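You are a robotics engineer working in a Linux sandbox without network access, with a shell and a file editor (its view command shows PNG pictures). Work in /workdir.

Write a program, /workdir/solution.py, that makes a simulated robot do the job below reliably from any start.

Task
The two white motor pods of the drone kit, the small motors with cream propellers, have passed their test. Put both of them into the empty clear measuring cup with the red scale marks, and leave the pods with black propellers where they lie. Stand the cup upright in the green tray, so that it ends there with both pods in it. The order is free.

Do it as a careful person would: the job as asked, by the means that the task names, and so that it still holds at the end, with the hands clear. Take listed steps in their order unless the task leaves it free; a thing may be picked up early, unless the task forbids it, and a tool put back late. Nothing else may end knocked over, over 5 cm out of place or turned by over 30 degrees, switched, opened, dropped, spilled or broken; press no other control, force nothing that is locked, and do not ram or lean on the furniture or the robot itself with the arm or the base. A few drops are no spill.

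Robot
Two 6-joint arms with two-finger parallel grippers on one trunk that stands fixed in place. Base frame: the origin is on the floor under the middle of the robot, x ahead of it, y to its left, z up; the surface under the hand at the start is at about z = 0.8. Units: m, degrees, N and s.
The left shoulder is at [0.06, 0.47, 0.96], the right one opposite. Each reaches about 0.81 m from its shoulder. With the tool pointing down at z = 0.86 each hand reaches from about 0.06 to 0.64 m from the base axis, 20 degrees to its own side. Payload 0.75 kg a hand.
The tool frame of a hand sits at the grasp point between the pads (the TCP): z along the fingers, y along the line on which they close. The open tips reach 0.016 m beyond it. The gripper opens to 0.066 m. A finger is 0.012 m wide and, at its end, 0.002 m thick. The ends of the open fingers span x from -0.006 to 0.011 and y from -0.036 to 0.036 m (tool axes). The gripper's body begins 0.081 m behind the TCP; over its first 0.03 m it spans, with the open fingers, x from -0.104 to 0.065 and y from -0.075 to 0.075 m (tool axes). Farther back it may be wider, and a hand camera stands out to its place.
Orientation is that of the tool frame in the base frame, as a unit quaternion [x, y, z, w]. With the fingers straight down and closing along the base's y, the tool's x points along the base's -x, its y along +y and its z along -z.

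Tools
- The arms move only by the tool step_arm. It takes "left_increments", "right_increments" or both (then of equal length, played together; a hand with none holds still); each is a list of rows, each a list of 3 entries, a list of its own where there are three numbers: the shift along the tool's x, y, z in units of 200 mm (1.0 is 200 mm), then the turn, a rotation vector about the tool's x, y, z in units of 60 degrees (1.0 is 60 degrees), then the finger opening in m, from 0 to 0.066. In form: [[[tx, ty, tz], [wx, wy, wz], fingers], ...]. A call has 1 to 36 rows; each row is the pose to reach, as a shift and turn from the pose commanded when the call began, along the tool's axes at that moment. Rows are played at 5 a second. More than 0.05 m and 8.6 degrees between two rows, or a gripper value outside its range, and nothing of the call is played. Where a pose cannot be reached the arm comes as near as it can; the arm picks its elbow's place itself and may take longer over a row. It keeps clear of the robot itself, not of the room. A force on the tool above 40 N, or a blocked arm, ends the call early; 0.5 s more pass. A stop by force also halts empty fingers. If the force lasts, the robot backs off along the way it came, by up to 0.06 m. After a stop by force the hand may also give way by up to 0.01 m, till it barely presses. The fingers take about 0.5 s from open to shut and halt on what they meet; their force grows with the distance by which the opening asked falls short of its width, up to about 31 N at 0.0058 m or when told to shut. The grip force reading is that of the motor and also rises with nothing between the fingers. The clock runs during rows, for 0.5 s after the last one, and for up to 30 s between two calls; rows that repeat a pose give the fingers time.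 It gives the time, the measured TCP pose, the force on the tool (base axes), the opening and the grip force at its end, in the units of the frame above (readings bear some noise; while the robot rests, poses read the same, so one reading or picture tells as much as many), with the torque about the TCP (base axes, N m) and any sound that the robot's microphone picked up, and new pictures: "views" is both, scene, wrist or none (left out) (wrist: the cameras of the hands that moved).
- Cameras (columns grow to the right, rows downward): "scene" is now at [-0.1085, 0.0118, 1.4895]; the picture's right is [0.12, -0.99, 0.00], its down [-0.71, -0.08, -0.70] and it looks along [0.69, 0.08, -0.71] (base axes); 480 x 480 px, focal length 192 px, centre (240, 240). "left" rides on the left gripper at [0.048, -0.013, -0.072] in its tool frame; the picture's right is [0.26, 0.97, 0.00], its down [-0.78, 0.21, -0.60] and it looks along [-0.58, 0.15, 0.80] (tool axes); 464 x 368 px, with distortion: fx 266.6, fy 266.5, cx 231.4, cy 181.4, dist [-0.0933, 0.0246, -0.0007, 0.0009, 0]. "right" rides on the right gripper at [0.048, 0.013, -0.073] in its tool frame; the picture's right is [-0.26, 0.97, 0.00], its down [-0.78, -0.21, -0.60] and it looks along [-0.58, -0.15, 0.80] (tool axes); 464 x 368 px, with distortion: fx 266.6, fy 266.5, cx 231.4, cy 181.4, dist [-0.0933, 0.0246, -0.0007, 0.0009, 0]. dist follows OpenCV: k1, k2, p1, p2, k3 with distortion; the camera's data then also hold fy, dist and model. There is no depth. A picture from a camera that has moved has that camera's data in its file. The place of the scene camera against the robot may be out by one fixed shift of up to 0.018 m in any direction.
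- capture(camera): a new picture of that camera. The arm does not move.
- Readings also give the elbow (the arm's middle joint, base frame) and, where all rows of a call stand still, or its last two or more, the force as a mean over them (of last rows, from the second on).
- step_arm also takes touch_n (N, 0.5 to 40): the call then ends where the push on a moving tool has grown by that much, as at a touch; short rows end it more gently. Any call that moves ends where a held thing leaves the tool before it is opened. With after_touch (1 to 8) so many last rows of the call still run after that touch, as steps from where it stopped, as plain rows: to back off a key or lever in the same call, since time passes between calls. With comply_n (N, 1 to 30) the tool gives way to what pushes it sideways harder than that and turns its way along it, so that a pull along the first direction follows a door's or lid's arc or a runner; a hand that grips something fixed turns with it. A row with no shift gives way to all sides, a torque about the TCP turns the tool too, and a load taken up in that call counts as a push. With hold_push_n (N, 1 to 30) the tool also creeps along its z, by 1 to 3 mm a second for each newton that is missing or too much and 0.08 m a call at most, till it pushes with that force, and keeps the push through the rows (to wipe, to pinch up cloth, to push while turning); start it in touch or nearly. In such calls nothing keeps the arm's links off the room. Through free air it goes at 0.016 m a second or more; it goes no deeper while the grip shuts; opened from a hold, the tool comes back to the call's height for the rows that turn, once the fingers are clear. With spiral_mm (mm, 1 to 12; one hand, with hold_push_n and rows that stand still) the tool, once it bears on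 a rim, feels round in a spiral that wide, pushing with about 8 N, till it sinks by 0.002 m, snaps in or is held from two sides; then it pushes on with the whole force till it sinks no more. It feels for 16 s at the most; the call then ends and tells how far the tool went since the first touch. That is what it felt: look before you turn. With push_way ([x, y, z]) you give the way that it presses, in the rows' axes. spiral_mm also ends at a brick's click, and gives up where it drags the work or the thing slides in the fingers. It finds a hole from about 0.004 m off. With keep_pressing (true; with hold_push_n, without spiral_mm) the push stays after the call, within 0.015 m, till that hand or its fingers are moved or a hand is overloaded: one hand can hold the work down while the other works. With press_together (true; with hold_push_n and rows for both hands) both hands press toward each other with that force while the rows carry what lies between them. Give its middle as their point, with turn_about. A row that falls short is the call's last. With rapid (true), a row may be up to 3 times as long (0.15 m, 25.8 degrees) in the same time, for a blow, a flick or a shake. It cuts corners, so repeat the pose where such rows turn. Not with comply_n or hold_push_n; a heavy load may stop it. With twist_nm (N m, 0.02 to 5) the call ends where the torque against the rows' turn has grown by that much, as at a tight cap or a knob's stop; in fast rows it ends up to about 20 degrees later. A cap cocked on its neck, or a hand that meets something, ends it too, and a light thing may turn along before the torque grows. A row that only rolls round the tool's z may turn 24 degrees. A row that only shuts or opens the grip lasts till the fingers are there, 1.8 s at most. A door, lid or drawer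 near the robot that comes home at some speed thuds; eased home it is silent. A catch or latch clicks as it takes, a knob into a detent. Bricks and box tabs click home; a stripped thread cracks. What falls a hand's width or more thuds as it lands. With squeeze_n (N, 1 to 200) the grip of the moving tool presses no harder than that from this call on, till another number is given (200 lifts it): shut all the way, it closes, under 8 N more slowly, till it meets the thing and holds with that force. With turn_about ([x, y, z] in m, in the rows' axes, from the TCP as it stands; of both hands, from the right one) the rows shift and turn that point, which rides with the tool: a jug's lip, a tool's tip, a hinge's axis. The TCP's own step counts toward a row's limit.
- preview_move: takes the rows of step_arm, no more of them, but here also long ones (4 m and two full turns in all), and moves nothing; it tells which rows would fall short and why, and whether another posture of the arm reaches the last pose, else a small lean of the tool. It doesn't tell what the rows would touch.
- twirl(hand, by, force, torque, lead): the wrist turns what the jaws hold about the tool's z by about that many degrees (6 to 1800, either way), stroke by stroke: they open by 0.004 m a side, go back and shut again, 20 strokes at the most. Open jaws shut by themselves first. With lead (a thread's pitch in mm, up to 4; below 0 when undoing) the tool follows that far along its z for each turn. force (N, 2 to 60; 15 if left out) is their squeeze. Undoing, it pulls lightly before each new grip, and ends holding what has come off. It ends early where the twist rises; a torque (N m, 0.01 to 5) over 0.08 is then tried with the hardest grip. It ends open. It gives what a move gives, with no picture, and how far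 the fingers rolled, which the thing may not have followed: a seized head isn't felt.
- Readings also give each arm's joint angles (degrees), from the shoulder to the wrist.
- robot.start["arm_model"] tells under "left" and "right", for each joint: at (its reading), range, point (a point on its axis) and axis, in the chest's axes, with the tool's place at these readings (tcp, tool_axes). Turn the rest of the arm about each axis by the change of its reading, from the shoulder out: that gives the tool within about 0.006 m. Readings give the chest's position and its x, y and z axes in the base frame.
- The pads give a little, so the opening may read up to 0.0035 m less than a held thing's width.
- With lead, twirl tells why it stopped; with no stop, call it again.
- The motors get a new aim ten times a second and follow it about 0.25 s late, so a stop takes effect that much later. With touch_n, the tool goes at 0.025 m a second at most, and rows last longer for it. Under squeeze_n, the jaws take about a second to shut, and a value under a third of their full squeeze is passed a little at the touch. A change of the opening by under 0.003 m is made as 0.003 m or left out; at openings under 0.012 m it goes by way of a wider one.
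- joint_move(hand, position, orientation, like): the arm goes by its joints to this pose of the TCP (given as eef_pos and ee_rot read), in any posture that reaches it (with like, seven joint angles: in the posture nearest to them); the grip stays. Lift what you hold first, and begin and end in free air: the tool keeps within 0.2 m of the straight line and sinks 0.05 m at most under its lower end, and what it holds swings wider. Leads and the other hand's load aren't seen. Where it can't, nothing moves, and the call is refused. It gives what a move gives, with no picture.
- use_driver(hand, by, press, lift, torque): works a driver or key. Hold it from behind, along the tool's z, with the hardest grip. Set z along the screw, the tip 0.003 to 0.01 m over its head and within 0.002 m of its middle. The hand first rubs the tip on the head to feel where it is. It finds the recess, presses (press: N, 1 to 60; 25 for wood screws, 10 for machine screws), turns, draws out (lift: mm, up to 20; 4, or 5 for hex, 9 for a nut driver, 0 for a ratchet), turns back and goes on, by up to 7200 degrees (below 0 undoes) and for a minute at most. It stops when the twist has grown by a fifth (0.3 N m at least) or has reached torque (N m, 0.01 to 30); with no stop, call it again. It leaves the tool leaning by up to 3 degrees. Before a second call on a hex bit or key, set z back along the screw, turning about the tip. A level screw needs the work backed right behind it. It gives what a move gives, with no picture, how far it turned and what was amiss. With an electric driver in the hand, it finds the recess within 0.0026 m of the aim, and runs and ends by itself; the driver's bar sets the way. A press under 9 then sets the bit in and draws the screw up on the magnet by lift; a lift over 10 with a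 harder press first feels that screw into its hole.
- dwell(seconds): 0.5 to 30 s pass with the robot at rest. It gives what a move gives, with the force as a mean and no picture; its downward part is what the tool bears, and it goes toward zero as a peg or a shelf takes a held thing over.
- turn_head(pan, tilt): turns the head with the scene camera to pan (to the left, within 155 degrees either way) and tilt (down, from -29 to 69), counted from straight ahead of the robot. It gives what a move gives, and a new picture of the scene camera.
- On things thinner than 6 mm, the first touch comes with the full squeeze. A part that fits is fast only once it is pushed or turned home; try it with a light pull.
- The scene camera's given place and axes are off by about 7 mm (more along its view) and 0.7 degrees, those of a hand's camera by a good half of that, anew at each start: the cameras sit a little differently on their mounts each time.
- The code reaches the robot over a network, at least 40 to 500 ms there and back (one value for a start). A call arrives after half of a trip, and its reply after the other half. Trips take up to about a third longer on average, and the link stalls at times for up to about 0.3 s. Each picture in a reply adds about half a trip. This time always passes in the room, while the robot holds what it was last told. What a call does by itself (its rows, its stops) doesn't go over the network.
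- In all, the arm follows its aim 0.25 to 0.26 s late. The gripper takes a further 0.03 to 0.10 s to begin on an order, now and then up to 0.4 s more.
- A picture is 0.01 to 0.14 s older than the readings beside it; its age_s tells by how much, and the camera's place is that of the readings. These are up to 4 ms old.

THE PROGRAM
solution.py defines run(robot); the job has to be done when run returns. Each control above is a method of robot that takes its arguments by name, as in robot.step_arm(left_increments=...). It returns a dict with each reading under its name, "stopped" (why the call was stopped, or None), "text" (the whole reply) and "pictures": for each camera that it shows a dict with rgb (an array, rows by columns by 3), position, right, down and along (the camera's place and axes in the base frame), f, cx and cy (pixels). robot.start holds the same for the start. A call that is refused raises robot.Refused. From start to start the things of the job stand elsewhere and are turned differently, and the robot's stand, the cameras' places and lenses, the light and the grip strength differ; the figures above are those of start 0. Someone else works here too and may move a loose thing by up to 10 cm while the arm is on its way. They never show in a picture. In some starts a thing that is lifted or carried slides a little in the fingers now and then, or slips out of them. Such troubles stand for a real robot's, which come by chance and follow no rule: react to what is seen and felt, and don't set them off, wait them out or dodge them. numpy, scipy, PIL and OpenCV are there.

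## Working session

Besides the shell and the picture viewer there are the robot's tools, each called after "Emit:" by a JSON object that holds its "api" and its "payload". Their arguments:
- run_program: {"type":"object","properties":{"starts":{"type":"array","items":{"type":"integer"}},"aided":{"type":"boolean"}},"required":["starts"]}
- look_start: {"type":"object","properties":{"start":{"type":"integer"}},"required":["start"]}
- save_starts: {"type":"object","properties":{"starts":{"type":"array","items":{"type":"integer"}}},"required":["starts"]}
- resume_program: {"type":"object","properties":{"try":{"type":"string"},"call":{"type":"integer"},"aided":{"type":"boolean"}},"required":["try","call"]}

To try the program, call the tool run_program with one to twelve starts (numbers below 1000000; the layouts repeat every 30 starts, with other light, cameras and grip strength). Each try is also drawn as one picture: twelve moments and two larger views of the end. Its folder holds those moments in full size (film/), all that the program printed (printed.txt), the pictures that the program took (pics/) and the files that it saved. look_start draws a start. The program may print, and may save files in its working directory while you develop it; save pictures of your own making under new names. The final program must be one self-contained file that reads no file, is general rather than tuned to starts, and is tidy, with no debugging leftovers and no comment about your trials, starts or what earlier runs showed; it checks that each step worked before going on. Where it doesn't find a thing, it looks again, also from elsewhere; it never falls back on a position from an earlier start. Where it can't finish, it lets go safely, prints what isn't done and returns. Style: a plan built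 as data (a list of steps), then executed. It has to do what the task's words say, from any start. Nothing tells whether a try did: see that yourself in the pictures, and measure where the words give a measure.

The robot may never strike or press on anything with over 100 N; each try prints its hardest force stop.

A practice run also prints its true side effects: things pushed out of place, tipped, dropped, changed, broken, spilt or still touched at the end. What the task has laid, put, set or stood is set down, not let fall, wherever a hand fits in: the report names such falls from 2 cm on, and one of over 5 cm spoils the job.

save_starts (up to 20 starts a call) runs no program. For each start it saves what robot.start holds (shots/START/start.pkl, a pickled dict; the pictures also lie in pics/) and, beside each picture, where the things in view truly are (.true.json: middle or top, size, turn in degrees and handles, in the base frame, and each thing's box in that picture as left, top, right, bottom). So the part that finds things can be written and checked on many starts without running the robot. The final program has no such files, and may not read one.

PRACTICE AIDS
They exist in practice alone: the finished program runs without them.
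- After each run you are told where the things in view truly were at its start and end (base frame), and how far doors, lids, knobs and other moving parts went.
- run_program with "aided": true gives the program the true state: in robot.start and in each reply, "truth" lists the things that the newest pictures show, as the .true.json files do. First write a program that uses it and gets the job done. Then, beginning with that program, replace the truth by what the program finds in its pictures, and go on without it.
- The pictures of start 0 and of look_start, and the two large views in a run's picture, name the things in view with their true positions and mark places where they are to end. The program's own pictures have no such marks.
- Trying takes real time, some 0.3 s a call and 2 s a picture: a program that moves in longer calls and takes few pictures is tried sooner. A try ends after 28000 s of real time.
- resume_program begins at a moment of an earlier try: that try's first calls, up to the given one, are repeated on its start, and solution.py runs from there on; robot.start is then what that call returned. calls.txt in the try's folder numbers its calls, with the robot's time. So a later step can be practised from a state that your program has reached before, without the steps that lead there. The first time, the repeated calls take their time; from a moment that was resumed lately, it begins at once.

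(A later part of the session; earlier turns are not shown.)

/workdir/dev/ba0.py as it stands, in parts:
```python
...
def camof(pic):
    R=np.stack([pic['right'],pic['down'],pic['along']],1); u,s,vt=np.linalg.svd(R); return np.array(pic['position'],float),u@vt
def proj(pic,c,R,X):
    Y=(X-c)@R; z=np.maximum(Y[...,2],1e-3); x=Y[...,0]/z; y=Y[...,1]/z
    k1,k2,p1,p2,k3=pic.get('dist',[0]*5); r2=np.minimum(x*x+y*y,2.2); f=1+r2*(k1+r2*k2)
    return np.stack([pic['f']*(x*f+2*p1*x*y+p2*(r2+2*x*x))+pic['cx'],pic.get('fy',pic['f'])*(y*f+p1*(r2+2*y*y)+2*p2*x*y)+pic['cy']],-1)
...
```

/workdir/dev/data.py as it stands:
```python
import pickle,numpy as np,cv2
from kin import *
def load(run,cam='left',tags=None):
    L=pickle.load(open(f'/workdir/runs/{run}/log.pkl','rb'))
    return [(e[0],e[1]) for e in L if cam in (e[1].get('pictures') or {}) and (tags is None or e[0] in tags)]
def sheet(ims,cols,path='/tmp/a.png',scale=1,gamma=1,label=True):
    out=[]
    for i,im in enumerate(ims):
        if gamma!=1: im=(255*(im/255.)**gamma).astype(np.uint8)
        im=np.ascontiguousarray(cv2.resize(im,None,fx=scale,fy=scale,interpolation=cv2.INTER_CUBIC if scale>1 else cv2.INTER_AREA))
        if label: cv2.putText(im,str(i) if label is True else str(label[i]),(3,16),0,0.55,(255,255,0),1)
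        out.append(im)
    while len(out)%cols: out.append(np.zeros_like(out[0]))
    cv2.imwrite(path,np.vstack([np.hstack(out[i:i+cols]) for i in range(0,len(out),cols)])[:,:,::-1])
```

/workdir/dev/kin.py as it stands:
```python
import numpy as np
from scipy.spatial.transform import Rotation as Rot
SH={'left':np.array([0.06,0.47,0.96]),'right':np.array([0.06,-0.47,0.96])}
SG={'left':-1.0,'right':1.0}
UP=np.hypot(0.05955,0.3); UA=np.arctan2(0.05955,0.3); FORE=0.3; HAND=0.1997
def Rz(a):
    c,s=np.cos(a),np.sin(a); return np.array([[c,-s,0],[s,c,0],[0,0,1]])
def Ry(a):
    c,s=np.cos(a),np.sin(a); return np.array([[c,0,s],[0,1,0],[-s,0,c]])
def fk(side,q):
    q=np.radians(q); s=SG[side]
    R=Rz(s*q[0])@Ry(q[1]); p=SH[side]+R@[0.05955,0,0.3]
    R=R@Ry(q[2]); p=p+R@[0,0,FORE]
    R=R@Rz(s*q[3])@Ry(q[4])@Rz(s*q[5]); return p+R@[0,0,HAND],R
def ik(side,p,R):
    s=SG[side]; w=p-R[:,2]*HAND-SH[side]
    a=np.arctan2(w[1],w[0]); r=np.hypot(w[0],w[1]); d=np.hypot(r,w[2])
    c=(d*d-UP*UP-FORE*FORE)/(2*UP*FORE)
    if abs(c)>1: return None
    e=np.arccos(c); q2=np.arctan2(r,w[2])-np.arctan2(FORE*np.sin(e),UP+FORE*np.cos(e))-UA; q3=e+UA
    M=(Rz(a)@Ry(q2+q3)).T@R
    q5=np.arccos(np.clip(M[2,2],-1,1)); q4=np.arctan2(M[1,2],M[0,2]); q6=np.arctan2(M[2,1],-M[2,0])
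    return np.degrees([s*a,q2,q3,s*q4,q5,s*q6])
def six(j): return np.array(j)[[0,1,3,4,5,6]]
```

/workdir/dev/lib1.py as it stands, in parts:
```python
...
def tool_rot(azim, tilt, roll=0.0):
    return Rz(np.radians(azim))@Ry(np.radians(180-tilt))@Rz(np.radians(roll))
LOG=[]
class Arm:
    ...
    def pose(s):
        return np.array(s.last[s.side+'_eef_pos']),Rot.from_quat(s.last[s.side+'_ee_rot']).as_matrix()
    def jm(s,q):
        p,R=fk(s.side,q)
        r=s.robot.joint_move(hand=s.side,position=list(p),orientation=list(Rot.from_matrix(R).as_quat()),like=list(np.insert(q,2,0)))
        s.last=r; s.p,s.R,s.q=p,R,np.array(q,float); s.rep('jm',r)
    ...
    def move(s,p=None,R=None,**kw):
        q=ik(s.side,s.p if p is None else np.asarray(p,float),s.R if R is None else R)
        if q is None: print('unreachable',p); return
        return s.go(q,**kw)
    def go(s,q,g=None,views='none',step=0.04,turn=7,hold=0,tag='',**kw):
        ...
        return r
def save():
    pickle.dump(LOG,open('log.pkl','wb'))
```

View /tmp/a.png

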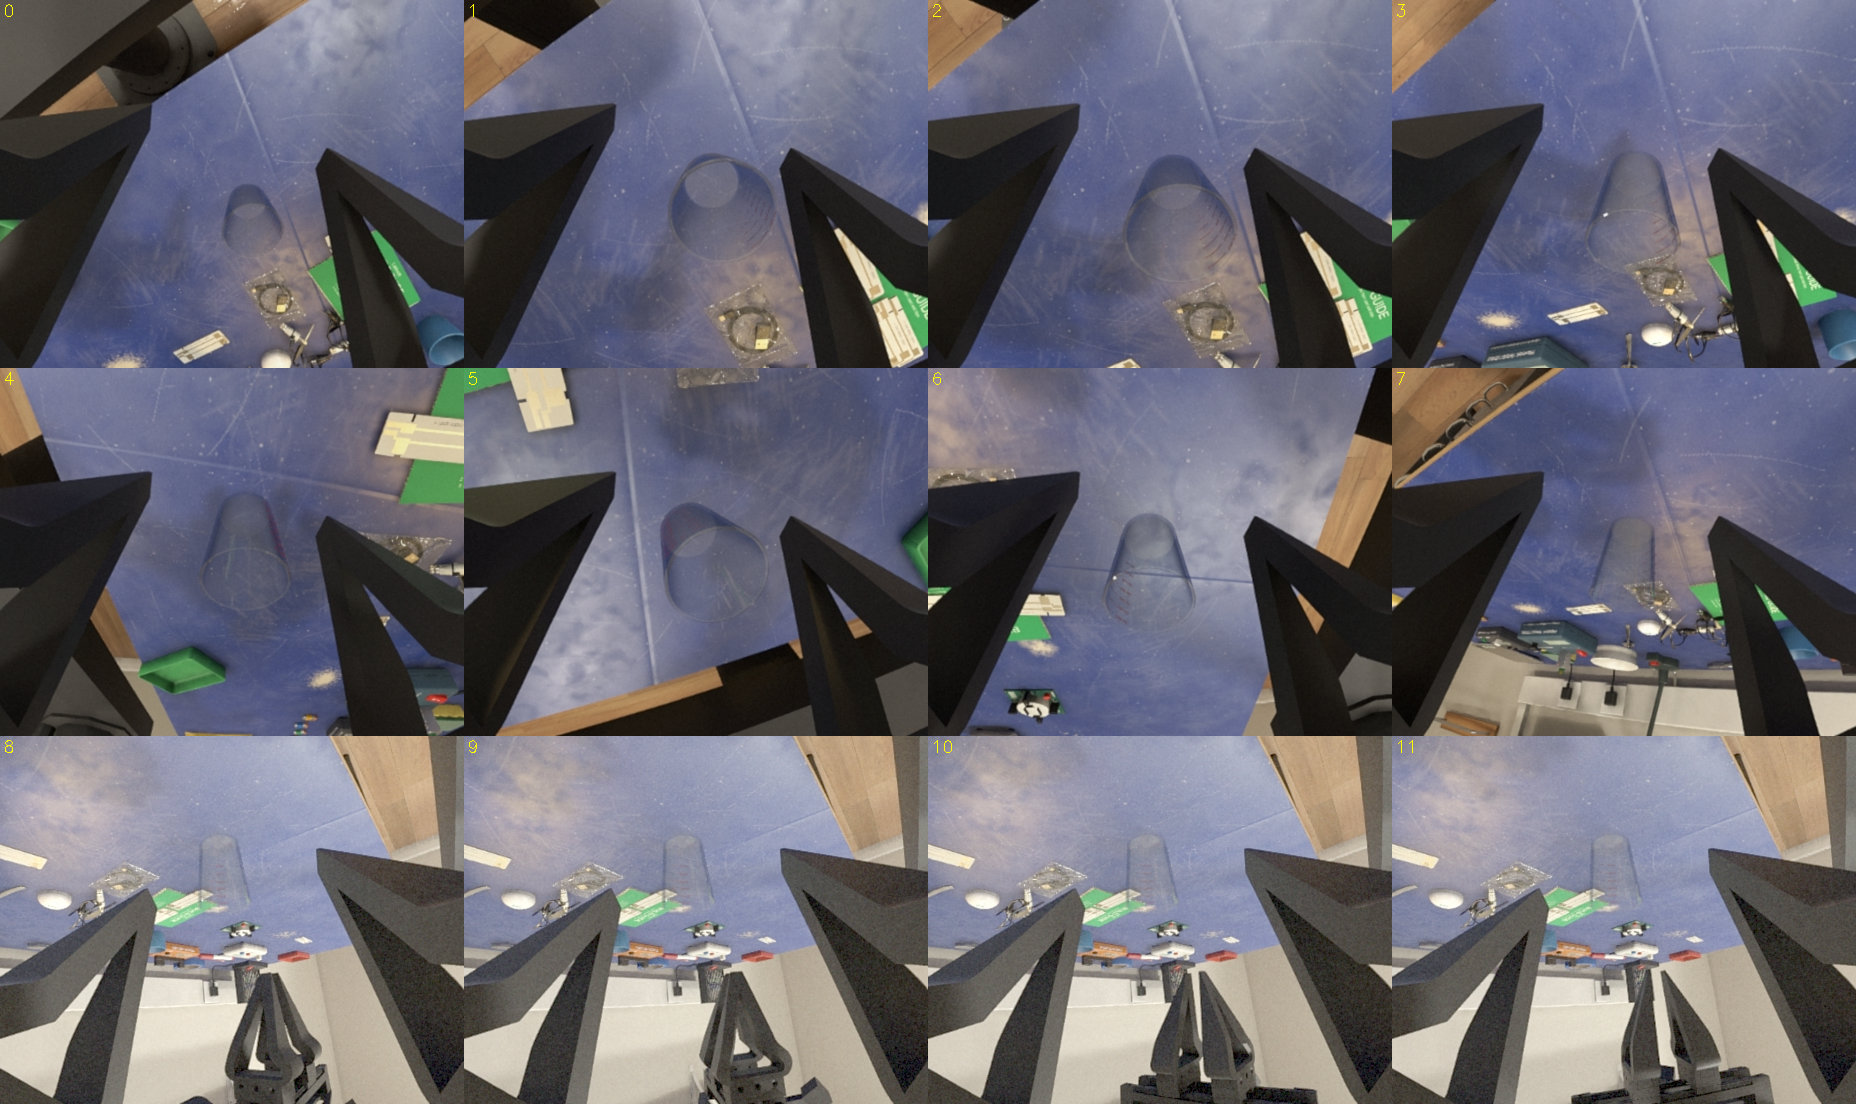

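```bash
cd /workdir/dev; python3 - <<'EOF'
from ba0 import *
np.set_printoptions(suppress=True,linewidth=200)
for side in ('left','right'):
    M=[];E=[]
    for s in range(30):
        d=pickle.load(open(f'/workdir/shots/{s}/start.pkl','rb')); m=d['arm_model'][side]
        T=np.array(m['tool_axes']).T; u,_,vt=np.linalg.svd(T); T=u@vt
        p=np.array(m['tcp'])+d['chest position']; c,R=camof(d['pictures'][side])
        M.append(np.r_[T.T@(c-p),Rot.from_matrix(T.T@R).as_rotvec(),d['pictures'][side]['f'],d['pictures'][side]['cx'],d['pictures'][side]['dist'][0]])
        a,A=fk(side,six(m['at'])); P=np.array(m['point'])
        E.append(np.r_[(a-[0,0,0.96]-m['tcp'])*1000,Rot.from_matrix(A@T.T).as_rotvec(degrees=True),np.linalg.norm(P[3]-P[1]),np.linalg.norm(P[5]-P[3]),np.linalg.norm(P[5]-m['tcp']),P[1]])
    print(np.mean(M,0).round(5),np.std(M,0).round(5)); print(np.mean(E,0).round(5),np.std(E,0).round(5))
EOF
sed -i 's/^        print(tag,.cmd./        PRINT(tag,"cmd"/' lib1.py; sed -i "s/^def save():/def PRINT(*a):\n    with open('out.txt','a') as f: print(*a,file=f)\ndef save():/" lib1.py
cat > e4.py <<'EOF'
def run(robot):
    L=Arm(robot,'left'); Rr=Arm(robot,'right')
    L.jm(L.q); Rr.jm(Rr.q)
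    L.move([0.33,0.17,1.05],tool_rot(-50,0),g=0.03)
    Rr.move([0.29,-0.05,1.075],tool_rot(62,50),tag='fing')
    for roll in (-160,-115,-70,-45,-22,0,22,45,68,90,112,135,158):
        L.move([0.335,0.09,1.0],tool_rot(-50,0,roll),g=0.03,hold=2,tag='fingL',views='wrist')
        r=robot.capture(camera='right'); LOG.append(('fingR',dict(r),None,None))
    L.move([0.335,0.09,1.0],tool_rot(-50,0,0))
    Rr.move([0.25,-0.2,1.075],tool_rot(50,20))
    L.move([0.3,0.12,0.93],tool_rot(-55,-10,0))
    for g in (0.0,0.012,0.022,0.033,0.044,0.055,0.066):
        L.go(L.q,g=g,hold=4,views='wrist',tag='open')
    save()
EOF
cat kin.py lib1.py e4.py > ../solution.py
```

```text
[  0.04821  -0.01273  -0.07292  -0.5439   -0.41883   1.26446 266.6     231.4      -0.0933 ] [0.00055 0.0005  0.0004  0.00101 0.00091 0.00085 0.      0.      0.     ]
[-0.07532 -0.0004   0.04075  0.00025  0.04468 -0.04563  0.30585  0.29999  0.19974  0.06     0.47     0.     ] [0.03604 0.03251 0.03431 0.00393 0.00573 0.00439 0.00003 0.00004 0.00004 0.      0.      0.     ]
[  0.04851   0.01272  -0.07147  -0.44844  -0.58259   1.75936 266.6     231.4      -0.0933 ] [0.00076 0.00069 0.00023 0.00104 0.00084 0.00086 0.      0.      0.     ]
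[-0.08471  0.00859  0.04052  0.00144  0.04664  0.04584  0.30585  0.3      0.19973  0.06    -0.47     0.     ] [0.0347  0.03656 0.03765 0.00499 0.00345 0.00399 0.00002 0.00003 0.00004 0.      0.      0.     ]
```

Emit:
{"api": "run_program", "payload": {"starts": [7]}}

```text
start 7: the program ran to its end; ended at 71 s after 42 calls; force stops 0; side effects: none; picture: runs/008_start7/film.png
truly, at the start (base frame, m): white clockwise motor pod middle [0.654, 0.169, 0.82], turned 2.0 degrees; measuring cup middle [0.353, 0.25, 0.84], turned 4.0 degrees; white clockwise motor pod middle [0.578, 0.102, 0.816], turned -63.0 degrees; green pass tray top [0.356, -0.114, 0.803], turned 18.0 degrees; pass tray middle [0.356, -0.114, 0.811], turned 18.0 degrees; arm card middle [0.497, 0.234, 0.804], turned 177.0 degrees; guide cover middle [0.56, 0.24, 0.803], turned to -0.0 degrees (shut 0.0, open 178.0); build guide middle [0.56, 0.24, 0.802], turned -86.0 degrees; micro plug middle [0.478, 0.106, 0.802], turned -93.0 degrees; parts list middle [0.565, 0.239, 0.8], its own corners [[0.487, 0.287, 0.8], [0.494, 0.18, 0.8], [0.644, 0.19, 0.8], [0.636, 0.298, 0.8]], 100% lying open; zip bag middle [0.508, 0.118, 0.803], its own corners [[0.462, 0.15, 0.804], [0.458, 0.092, 0.805], [0.552, 0.086, 0.802], [0.556, 0.144, 0.805]], 100% lying open; charging lead middle [0.507, 0.12, 0.801]; arm card middle [0.591, 0.231, 0.806], turned 180.0 degrees; arm card middle [0.597, 0.242, 0.804], turned -180.0 degrees; black anticlockwise motor pod middle [0.589, 0.166, 0.821], turned 87.0 degrees; propeller middle [0.586, 0.123, 0.821], turned to 0.0 degrees (shut 0.0, open 360.0)
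truly, at the end (base frame, m): white clockwise motor pod middle [0.654, 0.169, 0.82], turned 2.0 degrees; measuring cup middle [0.353, 0.25, 0.84], turned 4.0 degrees; white clockwise motor pod middle [0.578, 0.102, 0.816], turned -63.0 degrees; green pass tray top [0.356, -0.114, 0.803], turned 18.0 degrees; zip bag middle [0.508, 0.118, 0.803], its own corners [[0.462, 0.15, 0.804], [0.458, 0.092, 0.805], [0.552, 0.086, 0.802], [0.556, 0.144, 0.805]], 100% lying open; charging lead middle [0.507, 0.12, 0.801]; USB plug middle [0.518, 0.124, 0.803], turned -124.0 degrees; arm card middle [0.497, 0.234, 0.804], turned 177.0 degrees; pass tray middle [0.356, -0.114, 0.811], turned 18.0 degrees; arm card middle [0.532, -0.025, 0.801], turned -88.0 degrees; propeller middle [0.586, 0.123, 0.821], turned to 0.0 degrees (shut 0.0, open 360.0); guide cover middle [0.56, 0.24, 0.803], turned to -0.0 degrees (shut 0.0, open 178.0); build guide middle [0.56, 0.24, 0.802], turned -86.0 degrees; black anticlockwise motor pod middle [0.589, 0.166, 0.821], turned 87.0 degrees; propeller middle [0.601, 0.184, 0.806], turned to 1.3 degrees (shut 0.0, open 360.0); arm card middle [0.591, 0.231, 0.806], turned 180.0 degrees
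truly, parts that move: guide cover turns from 0 (shut) to 178 (open) degrees: -0 at the start, -0 to -0 on the way, -0 at the end; propeller turns from 0 (shut) to 360 (open) degrees: 0 at the start, 0 to 0 on the way, 0 at the end; propeller turns from 0 (shut) to 360 (open) degrees: 0 at the start, 0 to 0 on the way, 0 at the end; propeller turns from 0 (shut) to 360 (open) degrees: 1.3 at the start, 1.3 to 1.3 on the way, 1.3 at the end; propeller turns from 0 (shut) to 360 (open) degrees: 0 at the start, 0 to 0 on the way, 0 at the end
```

```bash
cd /workdir/dev; python3 -c "
from data import *
D=load('008_start7',cam='right',tags=['fingR']); i2=[r['pictures']['right']['rgb'][::-1,::-1][0:260,110:350] for t,r in D]
sheet(i2[:12],6,gamma=0.6,scale=1.3)
a=cv2.imread('/tmp/a.png')
D=load('008_start7',tags=['open']); sheet([r['pictures']['left']['rgb'] for t,r in D][::2],4,gamma=0.55)
b=cv2.imread('/tmp/a.png'); cv2.imwrite('/tmp/a.png',np.vstack([a[:,:b.shape[1]],b]))
"
```

```text
(no output)
```

View /tmp/a.png

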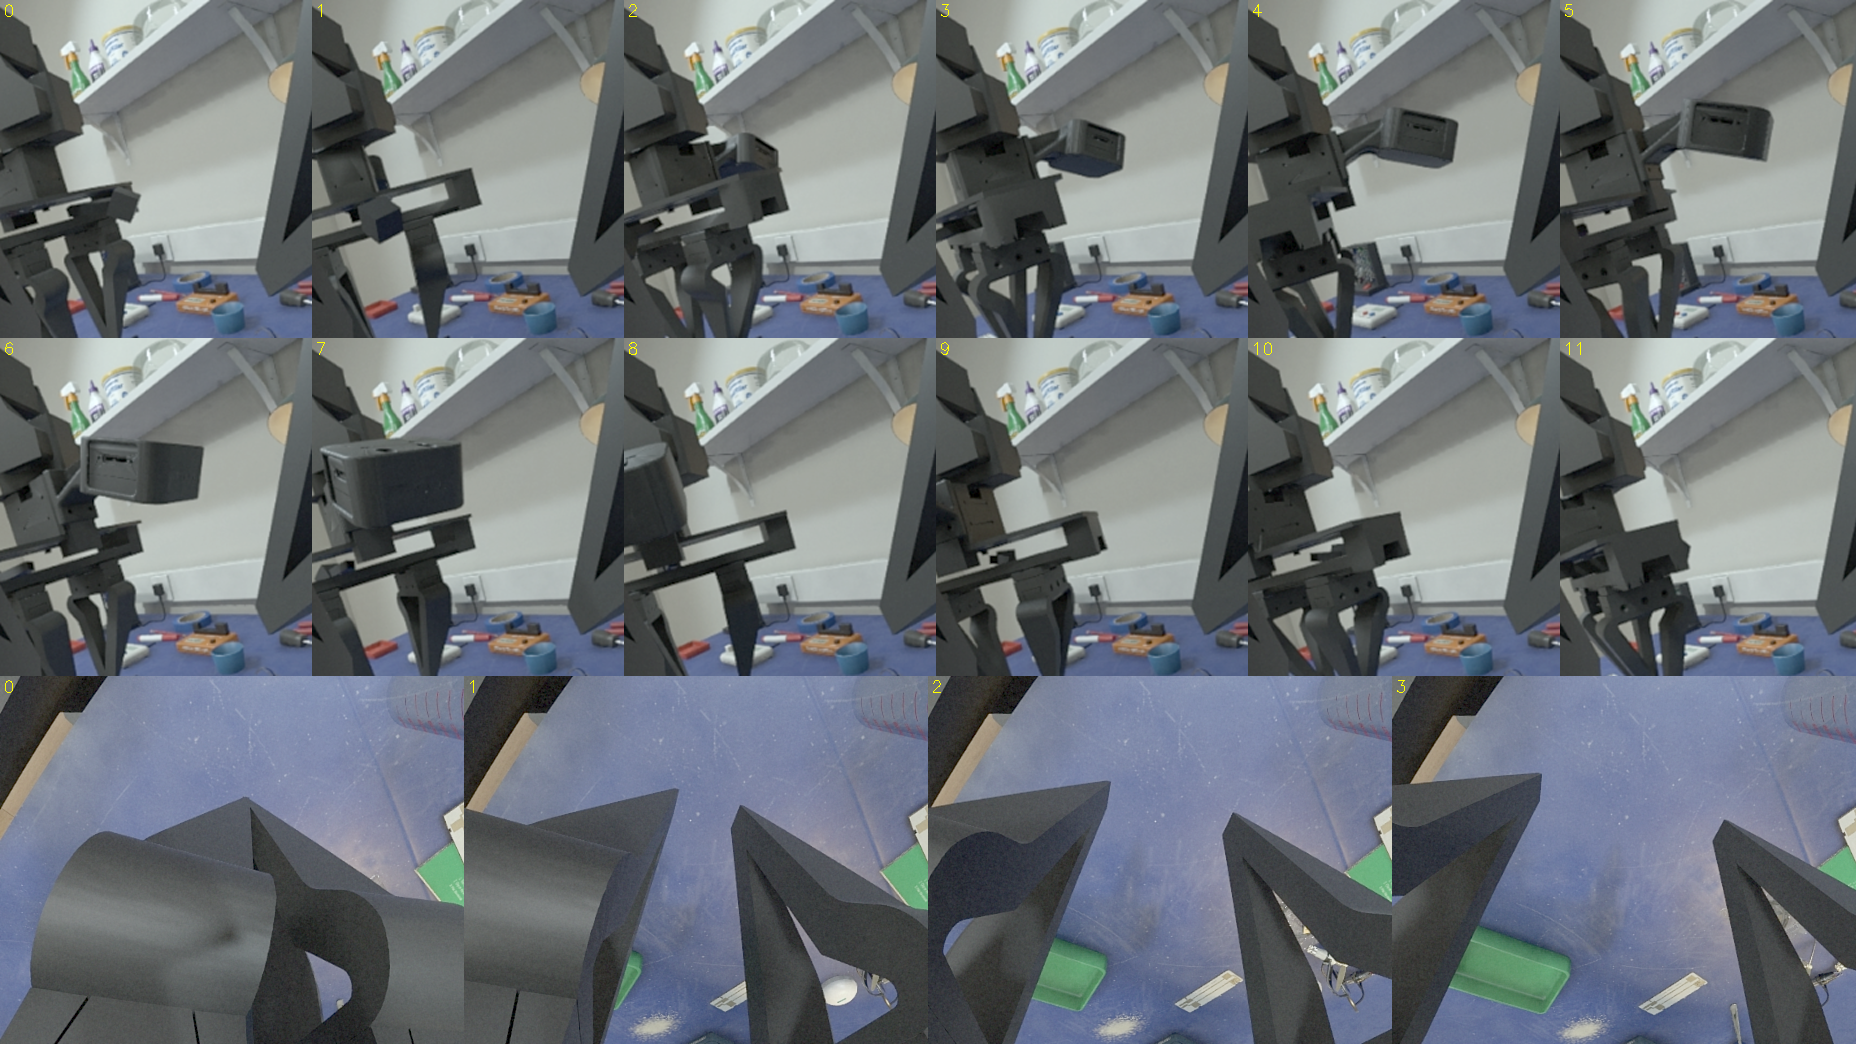

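```bash
cd /workdir/dev; python3 -c "
from ba0 import *
D=load('008_start7',cam='right',tags=['fingR']); DL=load('008_start7',tags=['fingL'])
ims=[];lab=[]
for n in (1,3,8,11):
    pic=D[n][1]['pictures']['right']; c,R=camof(pic); r=DL[n][1]; p=np.array(r['left_eef_pos']); T=Rot.from_quat(r['left_ee_rot']).as_matrix()
    o=p-T[:,2]*0.05; a=o-c; a-=T[:,2]*(a@T[:,2]); a/=np.linalg.norm(a); rt=np.cross(T[:,2],a)
    g=(np.arange(900)-450)*0.0002
    P=o+g[None,225:-225,None]*rt*1.0+g[:,None,None]*T[:,2]
    uv=proj(pic,c,R,P).astype(np.float32); im=cv2.remap(pic['rgb'],uv[...,0],uv[...,1],cv2.INTER_CUBIC)
    im=(255*(im/255.)**0.6).astype(np.uint8)
    for k in range(0,900,50): im[k,::5]=(255,255,0)
    for k in range(25,450,50): im[::5,k]=(255,255,0)
    ims.append(im); lab.append(str(n)+str((T.T@(c-p)).round(3)))
sheet(ims,4,label=lab)
"
```

```text
(no output)
```

View /tmp/a.png

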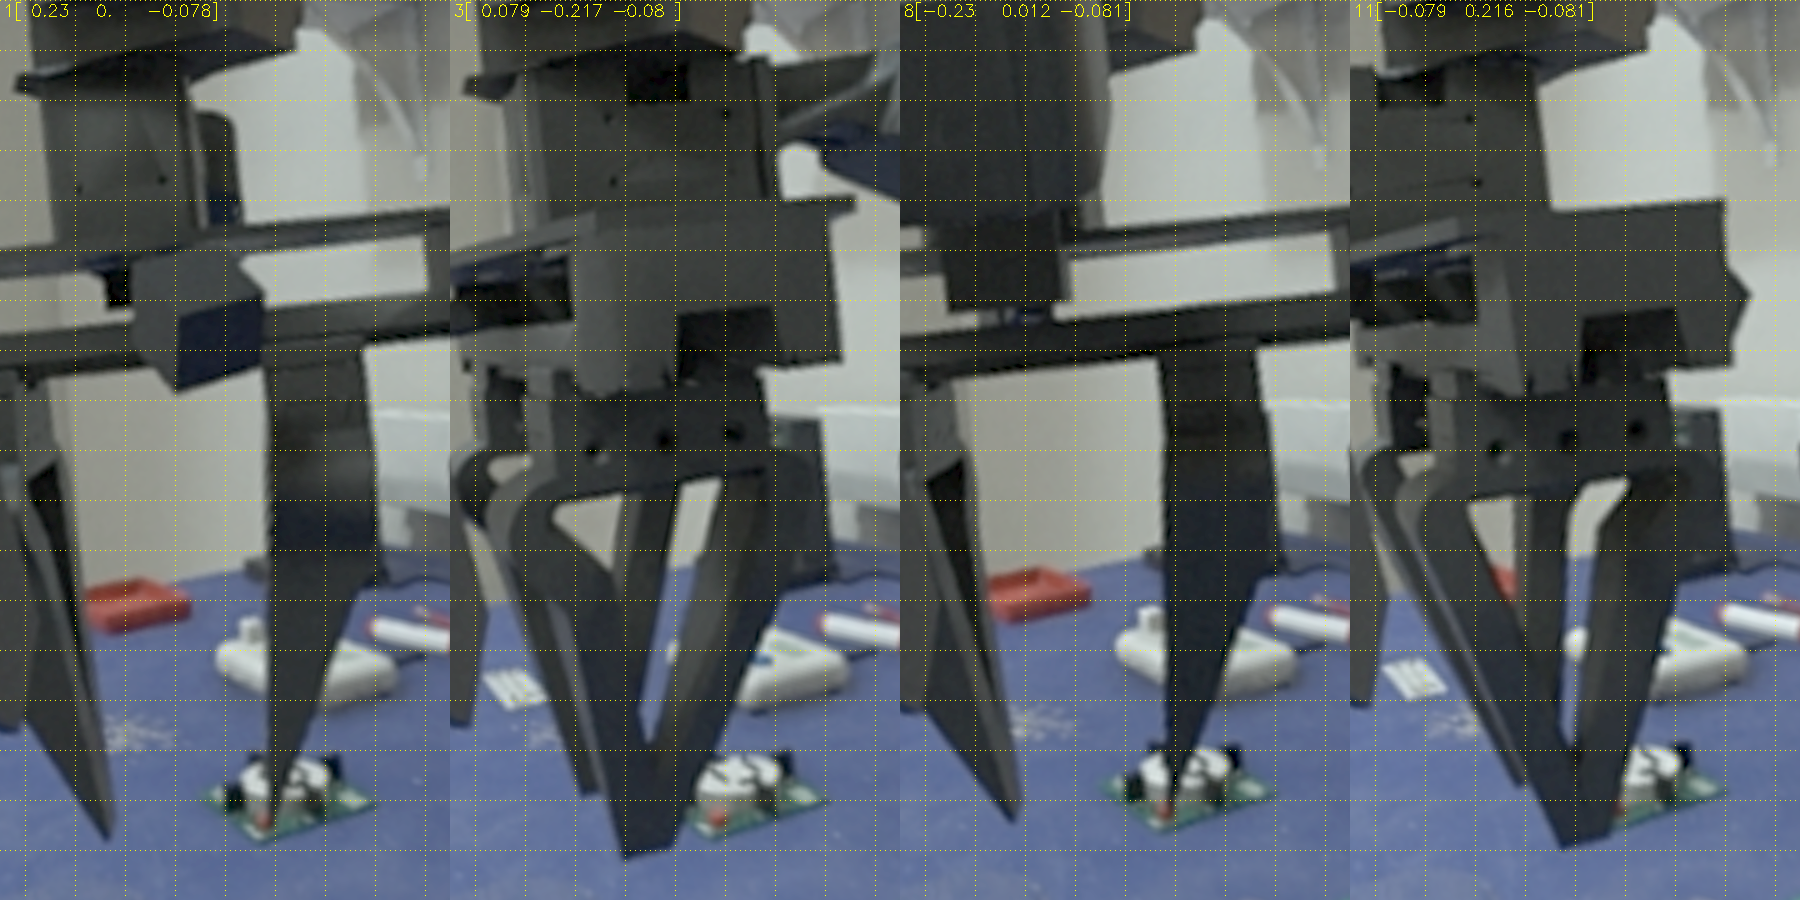

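```bash
mkdir -p /workdir/src && cd /workdir/src && cat > a_geometry.py <<'EOF'
import cv2
import numpy as np
from scipy import ndimage
from scipy.optimize import least_squares, minimize
from scipy.spatial import cKDTree
from scipy.spatial.transform import Rotation

TABLE = 0.8
UP = np.array([0.0, 0.0, 1.0])
SHOULDER = {"left": np.array([0.06, 0.47, 0.96]), "right": np.array([0.06, -0.47, 0.96])}
MIRROR = {"left": -1.0, "right": 1.0}
ELBOW_OFFSET, UPPER_ARM, FOREARM, HAND = 0.05955, 0.3, 0.3, 0.19973
WIDE_OPEN = 0.066


class Trouble(Exception):
    """A step of the job could not be done."""


# ---------------------------------------------------------------- geometry

def unit(v):
    v = np.asarray(v, float)
    return v / np.maximum(np.linalg.norm(v, axis=-1, keepdims=True), 1e-12)


def turn(axis, degrees):
    """Rotation matrices about base axis 0, 1 or 2; degrees may be an array."""
    a = np.radians(np.asarray(degrees, float))
    i, j = (axis + 1) % 3, (axis + 2) % 3
    m = np.zeros(a.shape + (3, 3))
    m[..., axis, axis] = 1.0
    m[..., i, i] = m[..., j, j] = np.cos(a)
    m[..., j, i] = np.sin(a)
    m[..., i, j] = -np.sin(a)
    return m


def spin(vector):
    return Rotation.from_rotvec(vector).as_matrix()


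def spin_of(matrix):
    return Rotation.from_matrix(matrix).as_rotvec()


def angle_between(a, b):
    return np.degrees(np.arccos(np.clip((np.sum(a * b, axis=(-1, -2)) - 1) / 2, -1, 1)))


def flipped(m):
    return np.swapaxes(m, -1, -2)


def tool_axes(azimuth, tilt, roll=0.0):
    """Fingers down, leaning by tilt toward azimuth, then rolled about their own axis."""
    return turn(2, azimuth) @ turn(1, 180.0 - np.asarray(tilt, float)) @ turn(2, roll)


def bearing(side, point):
    d = np.asarray(point)[:2] - SHOULDER[side][:2]
    return np.degrees(np.arctan2(d[1], d[0]))


def forward(side, q):
    """Tool place and axes for six joint angles (degrees)."""
    q, s = np.asarray(q, float), MIRROR[side]
    axes = turn(2, s * q[..., 0]) @ turn(1, q[..., 1])
    place = SHOULDER[side] + axes @ np.array([ELBOW_OFFSET, 0.0, UPPER_ARM])
    axes = axes @ turn(1, q[..., 2])
    place = place + axes[..., 2] * FOREARM
    axes = axes @ turn(2, s * q[..., 3]) @ turn(1, q[..., 4]) @ turn(2, s * q[..., 5])
    return place + axes[..., 2] * HAND, axes


def inverse(side, place, axes):
    """Joint angles for a tool pose; out of reach the elbow comes out straight."""
    s = MIRROR[side]
    w = place - axes[..., 2] * HAND - SHOULDER[side]
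    upper, lean = np.hypot(ELBOW_OFFSET, UPPER_ARM), np.arctan2(ELBOW_OFFSET, UPPER_ARM)
    waist, out = np.degrees(np.arctan2(w[..., 1], w[..., 0])), np.hypot(w[..., 0], w[..., 1])
    bend = np.arccos(np.clip((out ** 2 + w[..., 2] ** 2 - upper ** 2 - FOREARM ** 2) / (2 * upper * FOREARM), -1, 1))
    shoulder = np.arctan2(out, w[..., 2]) - np.arctan2(FOREARM * np.sin(bend), upper + FOREARM * np.cos(bend)) - lean
    shoulder, elbow = np.degrees(shoulder), np.degrees(bend + lean)
    m = flipped(turn(2, waist) @ turn(1, shoulder + elbow)) @ axes
    wrist = np.degrees([np.arctan2(m[..., 1, 2], m[..., 0, 2]), np.arccos(np.clip(m[..., 2, 2], -1, 1)),
                        np.arctan2(m[..., 2, 1], -m[..., 2, 0])])
    return np.stack([s * waist, shoulder, elbow, s * wrist[0], wrist[1], s * wrist[2]], -1)


JOINT_LOW = np.array([-120.0, -60.0, 12.0, -150.0, 4.0, -173.0])
JOINT_HIGH = np.array([120.0, 70.0, 170.0, 150.0, 124.0, 173.0])


def joint_room(q):
    """Degrees left to the nearest joint limit or singular posture."""
    return np.minimum(q - JOINT_LOW, JOINT_HIGH - q).min(-1)
EOF
cat > b_cameras.py <<'EOF'


# ---------------------------------------------------------------- cameras

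def camera_axes(picture):
    u, _, vt = np.linalg.svd(np.stack([picture["right"], picture["down"], picture["along"]], 1))
    return u @ vt


class View:
    """One picture with its lens and its best known pose."""

    def __init__(self, picture):
        self.rgb = np.ascontiguousarray(picture["rgb"][..., :3]).astype(np.uint8)
        self.focal = np.array([picture["f"], picture.get("fy", picture["f"])], float)
        self.centre = np.array([picture["cx"], picture["cy"]], float)
        self.dist = np.array(picture.get("dist", np.zeros(5)), float)
        self.place, self.axes = np.array(picture["position"], float), camera_axes(picture)
        self.free = np.ones(self.rgb.shape[:2], np.uint8)

    def pixels(self, local):
        depth = np.maximum(local[..., 2], 2e-3)
        x, y = local[..., 0] / depth, local[..., 1] / depth
        k1, k2, p1, p2 = self.dist[:4]
        r2 = np.minimum(x * x + y * y, 2.2)
        gain = 1 + r2 * (k1 + r2 * k2)
        bent = np.stack([x * gain + 2 * p1 * x * y + p2 * (r2 + 2 * x * x),
                         y * gain + p1 * (r2 + 2 * y * y) + 2 * p2 * x * y], -1)
        return bent * self.focal + self.centre

    def project(self, points):
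        return self.pixels((points - self.place) @ self.axes)

    def local_rays(self, uv):
        lens = np.array([[self.focal[0], 0, self.centre[0]], [0, self.focal[1], self.centre[1]], [0, 0, 1]])
        flat = cv2.undistortPointsIter(np.asarray(uv, float).reshape(-1, 1, 2), lens, self.dist, None, None,
                                       (3, 20, 1e-9)).reshape(-1, 2)
        return np.c_[flat, np.ones(len(flat))]

    def on_plane(self, uv, height=TABLE):
        rays = self.local_rays(uv) @ self.axes.T
        return self.place + rays * ((self.place[2] - height) / np.maximum(-rays[:, 2:], 1e-3))

    def sees(self, uv):
        """Whether these pixels are in the picture and not hidden by the fingers."""
        rows, columns = self.free.shape
        u, v = np.rint(uv[..., 0]).astype(int), np.rint(uv[..., 1]).astype(int)
        inside = (u >= 1) & (v >= 1) & (u < columns - 1) & (v < rows - 1)
        return inside & (self.free[np.clip(v, 0, rows - 1), np.clip(u, 0, columns - 1)] > 0)


def sample(image, uv):
    """Bilinear lookup at any array of pixels."""
    flat = np.asarray(uv, np.float32).reshape(-1, 2)
    padded = np.zeros((-(-len(flat) // 1024) * 1024, 2), np.float32)
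    padded[:len(flat)] = flat
    out = cv2.remap(image, padded.reshape(-1, 1024, 2), None, cv2.INTER_LINEAR, borderMode=cv2.BORDER_REPLICATE)
    return out.reshape((-1,) + image.shape[2:])[:len(flat)].reshape(uv.shape[:-1] + image.shape[2:])


def table_grid(middle, half, step, height=TABLE):
    g = np.arange(-half, half + step / 2, step)
    x, y = np.meshgrid(middle[0] - g, middle[1] - g, indexing="ij")
    return np.stack([x, y, np.full_like(x, height)], -1)


def table_features(view):
    """Small marks on the table, described as seen from straight above."""
    rise = view.place[2] - TABLE
    step = float(np.clip(rise / 270, 0.0006, 0.0012))
    ahead = view.axes[:2, 2] / max(-view.axes[2, 2], 0.7)
    grid = table_grid(view.place[:2] + 0.5 * rise * ahead, min(1.5 * rise, 0.42), step)
    uv = view.project(grid)
    offset = grid - view.place
    distance = np.linalg.norm(offset, axis=-1)
    usable = view.sees(uv) & (rise > 0.45 * distance) & (offset @ view.axes[:, 2] > 0.3 * distance)
    flat = cv2.remap(view.rgb, uv.astype(np.float32), None, cv2.INTER_CUBIC, borderMode=cv2.BORDER_REPLICATE)
    grey = cv2.cvtColor(flat, cv2.COLOR_RGB2GRAY)
    sift = cv2.SIFT_create(nfeatures=1800, contrastThreshold=0.01)
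    found = sift.detect(grey, cv2.erode(usable.astype(np.uint8), np.ones((11, 11))))
    found = list({(round(k.pt[0]), round(k.pt[1])): k for k in found if k.size < 14}.values())
    if len(found) < 10:
        return None
    for k in found:
        k.angle = 0
    found, looks = sift.compute(grey, found)
    at = np.array([k.pt for k in found]) - 0.25
    spots = grid[0, 0] - step * np.c_[at[:, 1], at[:, 0], np.zeros(len(at))]
    around = sample(cv2.medianBlur(flat, 11), at).astype(float)
    on_mat = around[:, 2] > 1.05 * around[:, :2].max(1)
    return view.local_rays(view.project(spots)), looks, on_mat


class Eye:
    """A hand camera that learns its mount and the arm's joint offsets from what it sees."""

    SPREAD = np.r_[0.7, 0.7, 0.7, 3.0, 3.0, 3.0, [0.003] * 3, np.radians([0.3] * 3), np.radians([0.02] * 2), 0.0002]

    def __init__(self, side, start):
        self.side = side
        model, picture = start["arm_model"][side], start["pictures"][side]
        place, axes = forward(side, np.delete(model["at"], 2))
        self.mount_place = axes.T @ (np.array(picture["position"]) - place)
        self.mount_axes = axes.T @ camera_axes(picture)
        self.errors = np.zeros(len(self.SPREAD))
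        self.views, self.keys, self.pairs = [], [], []

    def mount(self, errors=None):
        errors = self.errors if errors is None else errors
        return self.mount_place + errors[6:9], spin(errors[9:12]) @ self.mount_axes

    def tool_pose(self, q, errors=None):
        """Where the tool truly is when the joints read q."""
        errors = self.errors if errors is None else errors
        place, axes = forward(self.side, q + errors[:6])
        lean = spin([errors[12], errors[13], 0.0])
        return (place - SHOULDER[self.side]) @ lean.T + SHOULDER[self.side] + errors[14] * UP, lean @ axes

    def joints_for(self, place, axes):
        """The joint readings at which the tool truly has this pose."""
        lean = spin([self.errors[12], self.errors[13], 0.0])
        place = (place - self.errors[14] * UP - SHOULDER[self.side]) @ lean + SHOULDER[self.side]
        return inverse(self.side, place, lean.T @ axes) - self.errors[:6]

    def camera_pose(self, q, errors=None):
        place, axes = self.tool_pose(q, errors)
        offset, mount = self.mount(errors)
        return place + axes @ offset, axes @ mount

    def add(self, picture, opening, q=None, learn=True):
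        view = View(picture)
        if q is None:
            axes = view.axes @ self.mount_axes.T
            q = inverse(self.side, view.place - axes @ self.mount_place, axes)
        view.q, view.opening = q, opening
        view.place, view.axes = self.camera_pose(q)
        self.mask_fingers(view)
        self.views.append(view)
        if learn:
            self.link(view)
        return view

    def mask_fingers(self, view):
        offset, mount = self.mount()
        for corners in finger_corners(view.opening):
            for a, b in zip(corners, corners[1:]):
                ring = np.concatenate([a, b])
                dense = (ring[:, None] + (ring[None] - ring[:, None])[None] * np.linspace(0, 1, 6)[:, None, None, None])
                local = (dense.reshape(-1, 3) - offset) @ mount
                local = local[local[:, 2] > 0.004]
                if len(local) > 2:
                    uv = np.clip(view.pixels(local), -3000, 3000)
                    cv2.fillConvexPoly(view.free, cv2.convexHull(np.rint(uv).astype(np.int32)), 0)

    def link(self, view):
        """Match the view's table marks with those of the most helpful earlier views."""
        view.marks = table_features(view)
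        if view.marks is None:
            return
        here = self.spots(view)
        near = sorted(self.keys, key=lambda k: np.linalg.norm(np.median(self.spots(k), 0) - np.median(here, 0)))
        for other in near[:7]:
            there = self.spots(other)
            a, b = view.marks[1], other.marks[1]
            cost = (a * a).sum(1)[:, None] + (b * b).sum(1) - 2 * a @ b.T
            apart = (here * here).sum(1)[:, None] + (there * there).sum(1) - 2 * here @ there.T
            cost[apart > (0.06 if len(self.pairs) < 10 else 0.025) ** 2] = 1e9
            two = np.argpartition(cost, 1, axis=1)[:, :2]
            best, second = np.take_along_axis(cost, two, 1).T
            i = np.flatnonzero((best < 0.6 * second) & (best < 320 ** 2))
            if len(i) < 12:
                continue
            _, agree = cv2.findHomography(here[i, :2], there[two[i, 0], :2], cv2.RANSAC, 0.0025)
            if agree is None or agree.sum() < 12:
                continue
            i = i[agree[:, 0] > 0]
            i = i[np.linspace(0, len(i) - 1, min(len(i), 90)).astype(int)]
            j = two[i, 0]
            self.pairs.append((len(self.keys), self.keys.index(other), view.marks[0][i], other.marks[0][j],
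                               view.marks[2][i] & other.marks[2][j]))
        self.keys.append(view)

    @staticmethod
    def spots(view):
        rays = view.marks[0] @ view.axes.T
        return view.place + rays * ((view.place[2] - TABLE) / -rays[:, 2:])

    def calibrate(self):
        """Choose the errors with which all matched marks fall together on the table."""
        if not self.pairs:
            return
        q = np.array([k.q for k in self.keys])
        first, second = (np.concatenate([np.full(len(p[2]), p[n]) for p in self.pairs]) for n in (0, 1))
        rays_a, rays_b, on_mat = (np.concatenate([p[n] for p in self.pairs]) for n in (2, 3, 4))
        share = np.concatenate([np.full(len(p[2]), min(1.0, 10.0 / len(p[2]))) for p in self.pairs])

        def misfit(errors):
            places, axes = self.camera_pose(q, errors)
            hits, slopes, reach = [], [], 0.0
            for index, rays in ((first, rays_a), (second, rays_b)):
                rays = np.einsum("nij,nj->ni", axes[index], rays)
                slopes.append(rays[:, :2] / np.maximum(-rays[:, 2:], 0.05))
                rise = places[index, 2:] - TABLE
                hits.append(places[index, :2] + slopes[-1] * rise)
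                reach = reach + rise[:, 0] * np.sqrt(1 + (slopes[-1] ** 2).sum(1))
            gap, parallax = hits[0] - hits[1], slopes[0] - slopes[1]
            way, lever = unit(parallax), np.linalg.norm(parallax, axis=1)
            noise = 0.0001 + 0.0007 * reach
            along = (gap * way).sum(1) - np.where(on_mat, 0.0, 0.002) * lever
            return np.r_[(gap[:, 0] * way[:, 1] - gap[:, 1] * way[:, 0]) / noise,
                         along / np.hypot(noise, lever * np.where(on_mat, 0.0002, 0.003))]

        errors, steps = self.errors.copy(), np.diag(self.SPREAD * 1e-3)
        for width in (30, 12, 6, 3, 2, 1.5, 1.5):
            r = misfit(errors)
            weight = np.tile(share, 2) / (1 + (r / width) ** 2)
            slope = np.stack([(misfit(errors + s) - r) * 1e3 for s in steps], 1)
            errors -= self.SPREAD * np.linalg.solve(slope.T @ (slope * weight[:, None]) + np.eye(len(errors)),
                                                    slope.T @ (weight * r) + errors / self.SPREAD)
        self.errors, self.scatter = errors, float(np.median(np.abs(r)))
        for view in self.views:
            view.place, view.axes = self.camera_pose(view.q)


# Cross-sections of a finger: distance back from the tip, half width, inner and outer face.
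FINGER = np.array([[0.0, 0.006, 0.0, 0.002], [0.048, 0.0235, 0.003, 0.021],
                   [0.052, 0.025, 0.003, 0.0255], [0.067, 0.031, 0.004, 0.026], [0.097, 0.022, 0.006, 0.027]])
TIP = 0.016


def finger_corners(opening):
    """For each finger and cross-section the four corners, in the tool frame."""
    return np.array([[[[sx * half, side * (opening / 2 + face), TIP - back] for sx in (-1, 1) for face in (inner, outer)]
                      for back, half, inner, outer in FINGER] for side in (-1, 1)])
EOF
cat > /workdir/dev/mod.py <<'EOF'
import glob,sys,pickle,time
sys.path.insert(0,'/workdir/dev')
for _f in sorted(glob.glob('/workdir/src/[a-z]_*.py')): exec(compile(open(_f).read(),_f,'exec'))
from data import sheet,load
np.set_printoptions(suppress=True,linewidth=200,precision=4)
def start_of(n): return pickle.load(open(f'/workdir/shots/{n}/start.pkl','rb'))
def q_of(r,side='left'): return inverse(side,np.array(r[side+'_eef_pos']),Rotation.from_quat(r[side+'_ee_rot']).as_matrix())
def show_err(e): return 'dq %s mount %s %s base %s %s'%(e[:6].round(2),(e[6:9]*1000).round(1),np.degrees(e[9:12]).round(2),np.degrees(e[12:14]).round(2),(e[14:]*1000).round(1))
EOF
cd /workdir/dev; cat > t1.py <<'EOF'
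from mod import *
for n in (7,4):
    D=load(f'007_start{n}',tags=['pods','cup']); E=Eye('left',start_of(n)); t=time.time()
    for k,(tag,r) in enumerate(D):
        E.add(r['pictures']['left'],0.066)
        if k in (3,8): E.calibrate()
    print('time',time.time()-t,len(E.pairs))
    for sp in (0.02,1.0):
        E.SPREAD=Eye.SPREAD.copy(); E.SPREAD[12:]*=sp/0.02
        E.calibrate(); print(n,sp,round(E.scatter,3),show_err(E.errors))
    pickle.dump(E,open(f'/tmp/eye{n}.pkl','wb'))
    for v,(tag,r) in zip(E.views,D): v.q=q_of(r)
    E.calibrate(); print(n,'eef',round(E.scatter,3),show_err(E.errors))
EOF
python3 t1.py
```

```text
time 10.916350603103638 248
7 0.02 0.63 dq [-0.    0.26 -0.05 -0.52 -1.67 -3.55] mount [-4.7 -2.1  2.7] [-0.25 -0.29  0.07] base [-0.07  0.12] [0.4]
7 1.0 0.588 dq [-0.   -0.36  0.1  -0.54 -1.69 -3.56] mount [-4.3 -2.2  3. ] [-0.28 -0.35  0.07] base [0.02 0.87] [2.5]
7 eef 0.631 dq [-0.    0.04  0.03 -0.51 -1.66 -3.65] mount [-4.3 -1.5  3.3] [-0.26 -0.28  0.06] base [-0.11  0.62] [3.4]
time 7.752310752868652 168
4 0.02 1.007 dq [-0.    0.11 -0.17  4.35 -1.44 -1.32] mount [-0.5 -1.2  0.8] [ 0.38 -0.41  0.02] base [ 0.01 -0.03] [0.3]
4 1.0 1.008 dq [-0.    0.66 -0.24  4.35 -1.46 -1.36] mount [-0.5 -1.1  0.5] [ 0.4  -0.4   0.02] base [-0.24 -0.43] [0.3]
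4 eef 0.977 dq [-0.    0.88 -0.38  4.3  -1.38 -1.39] mount [-0.7 -1.5  1.2] [ 0.36 -0.3   0.03] base [-0.37 -0.56] [0.1]
```

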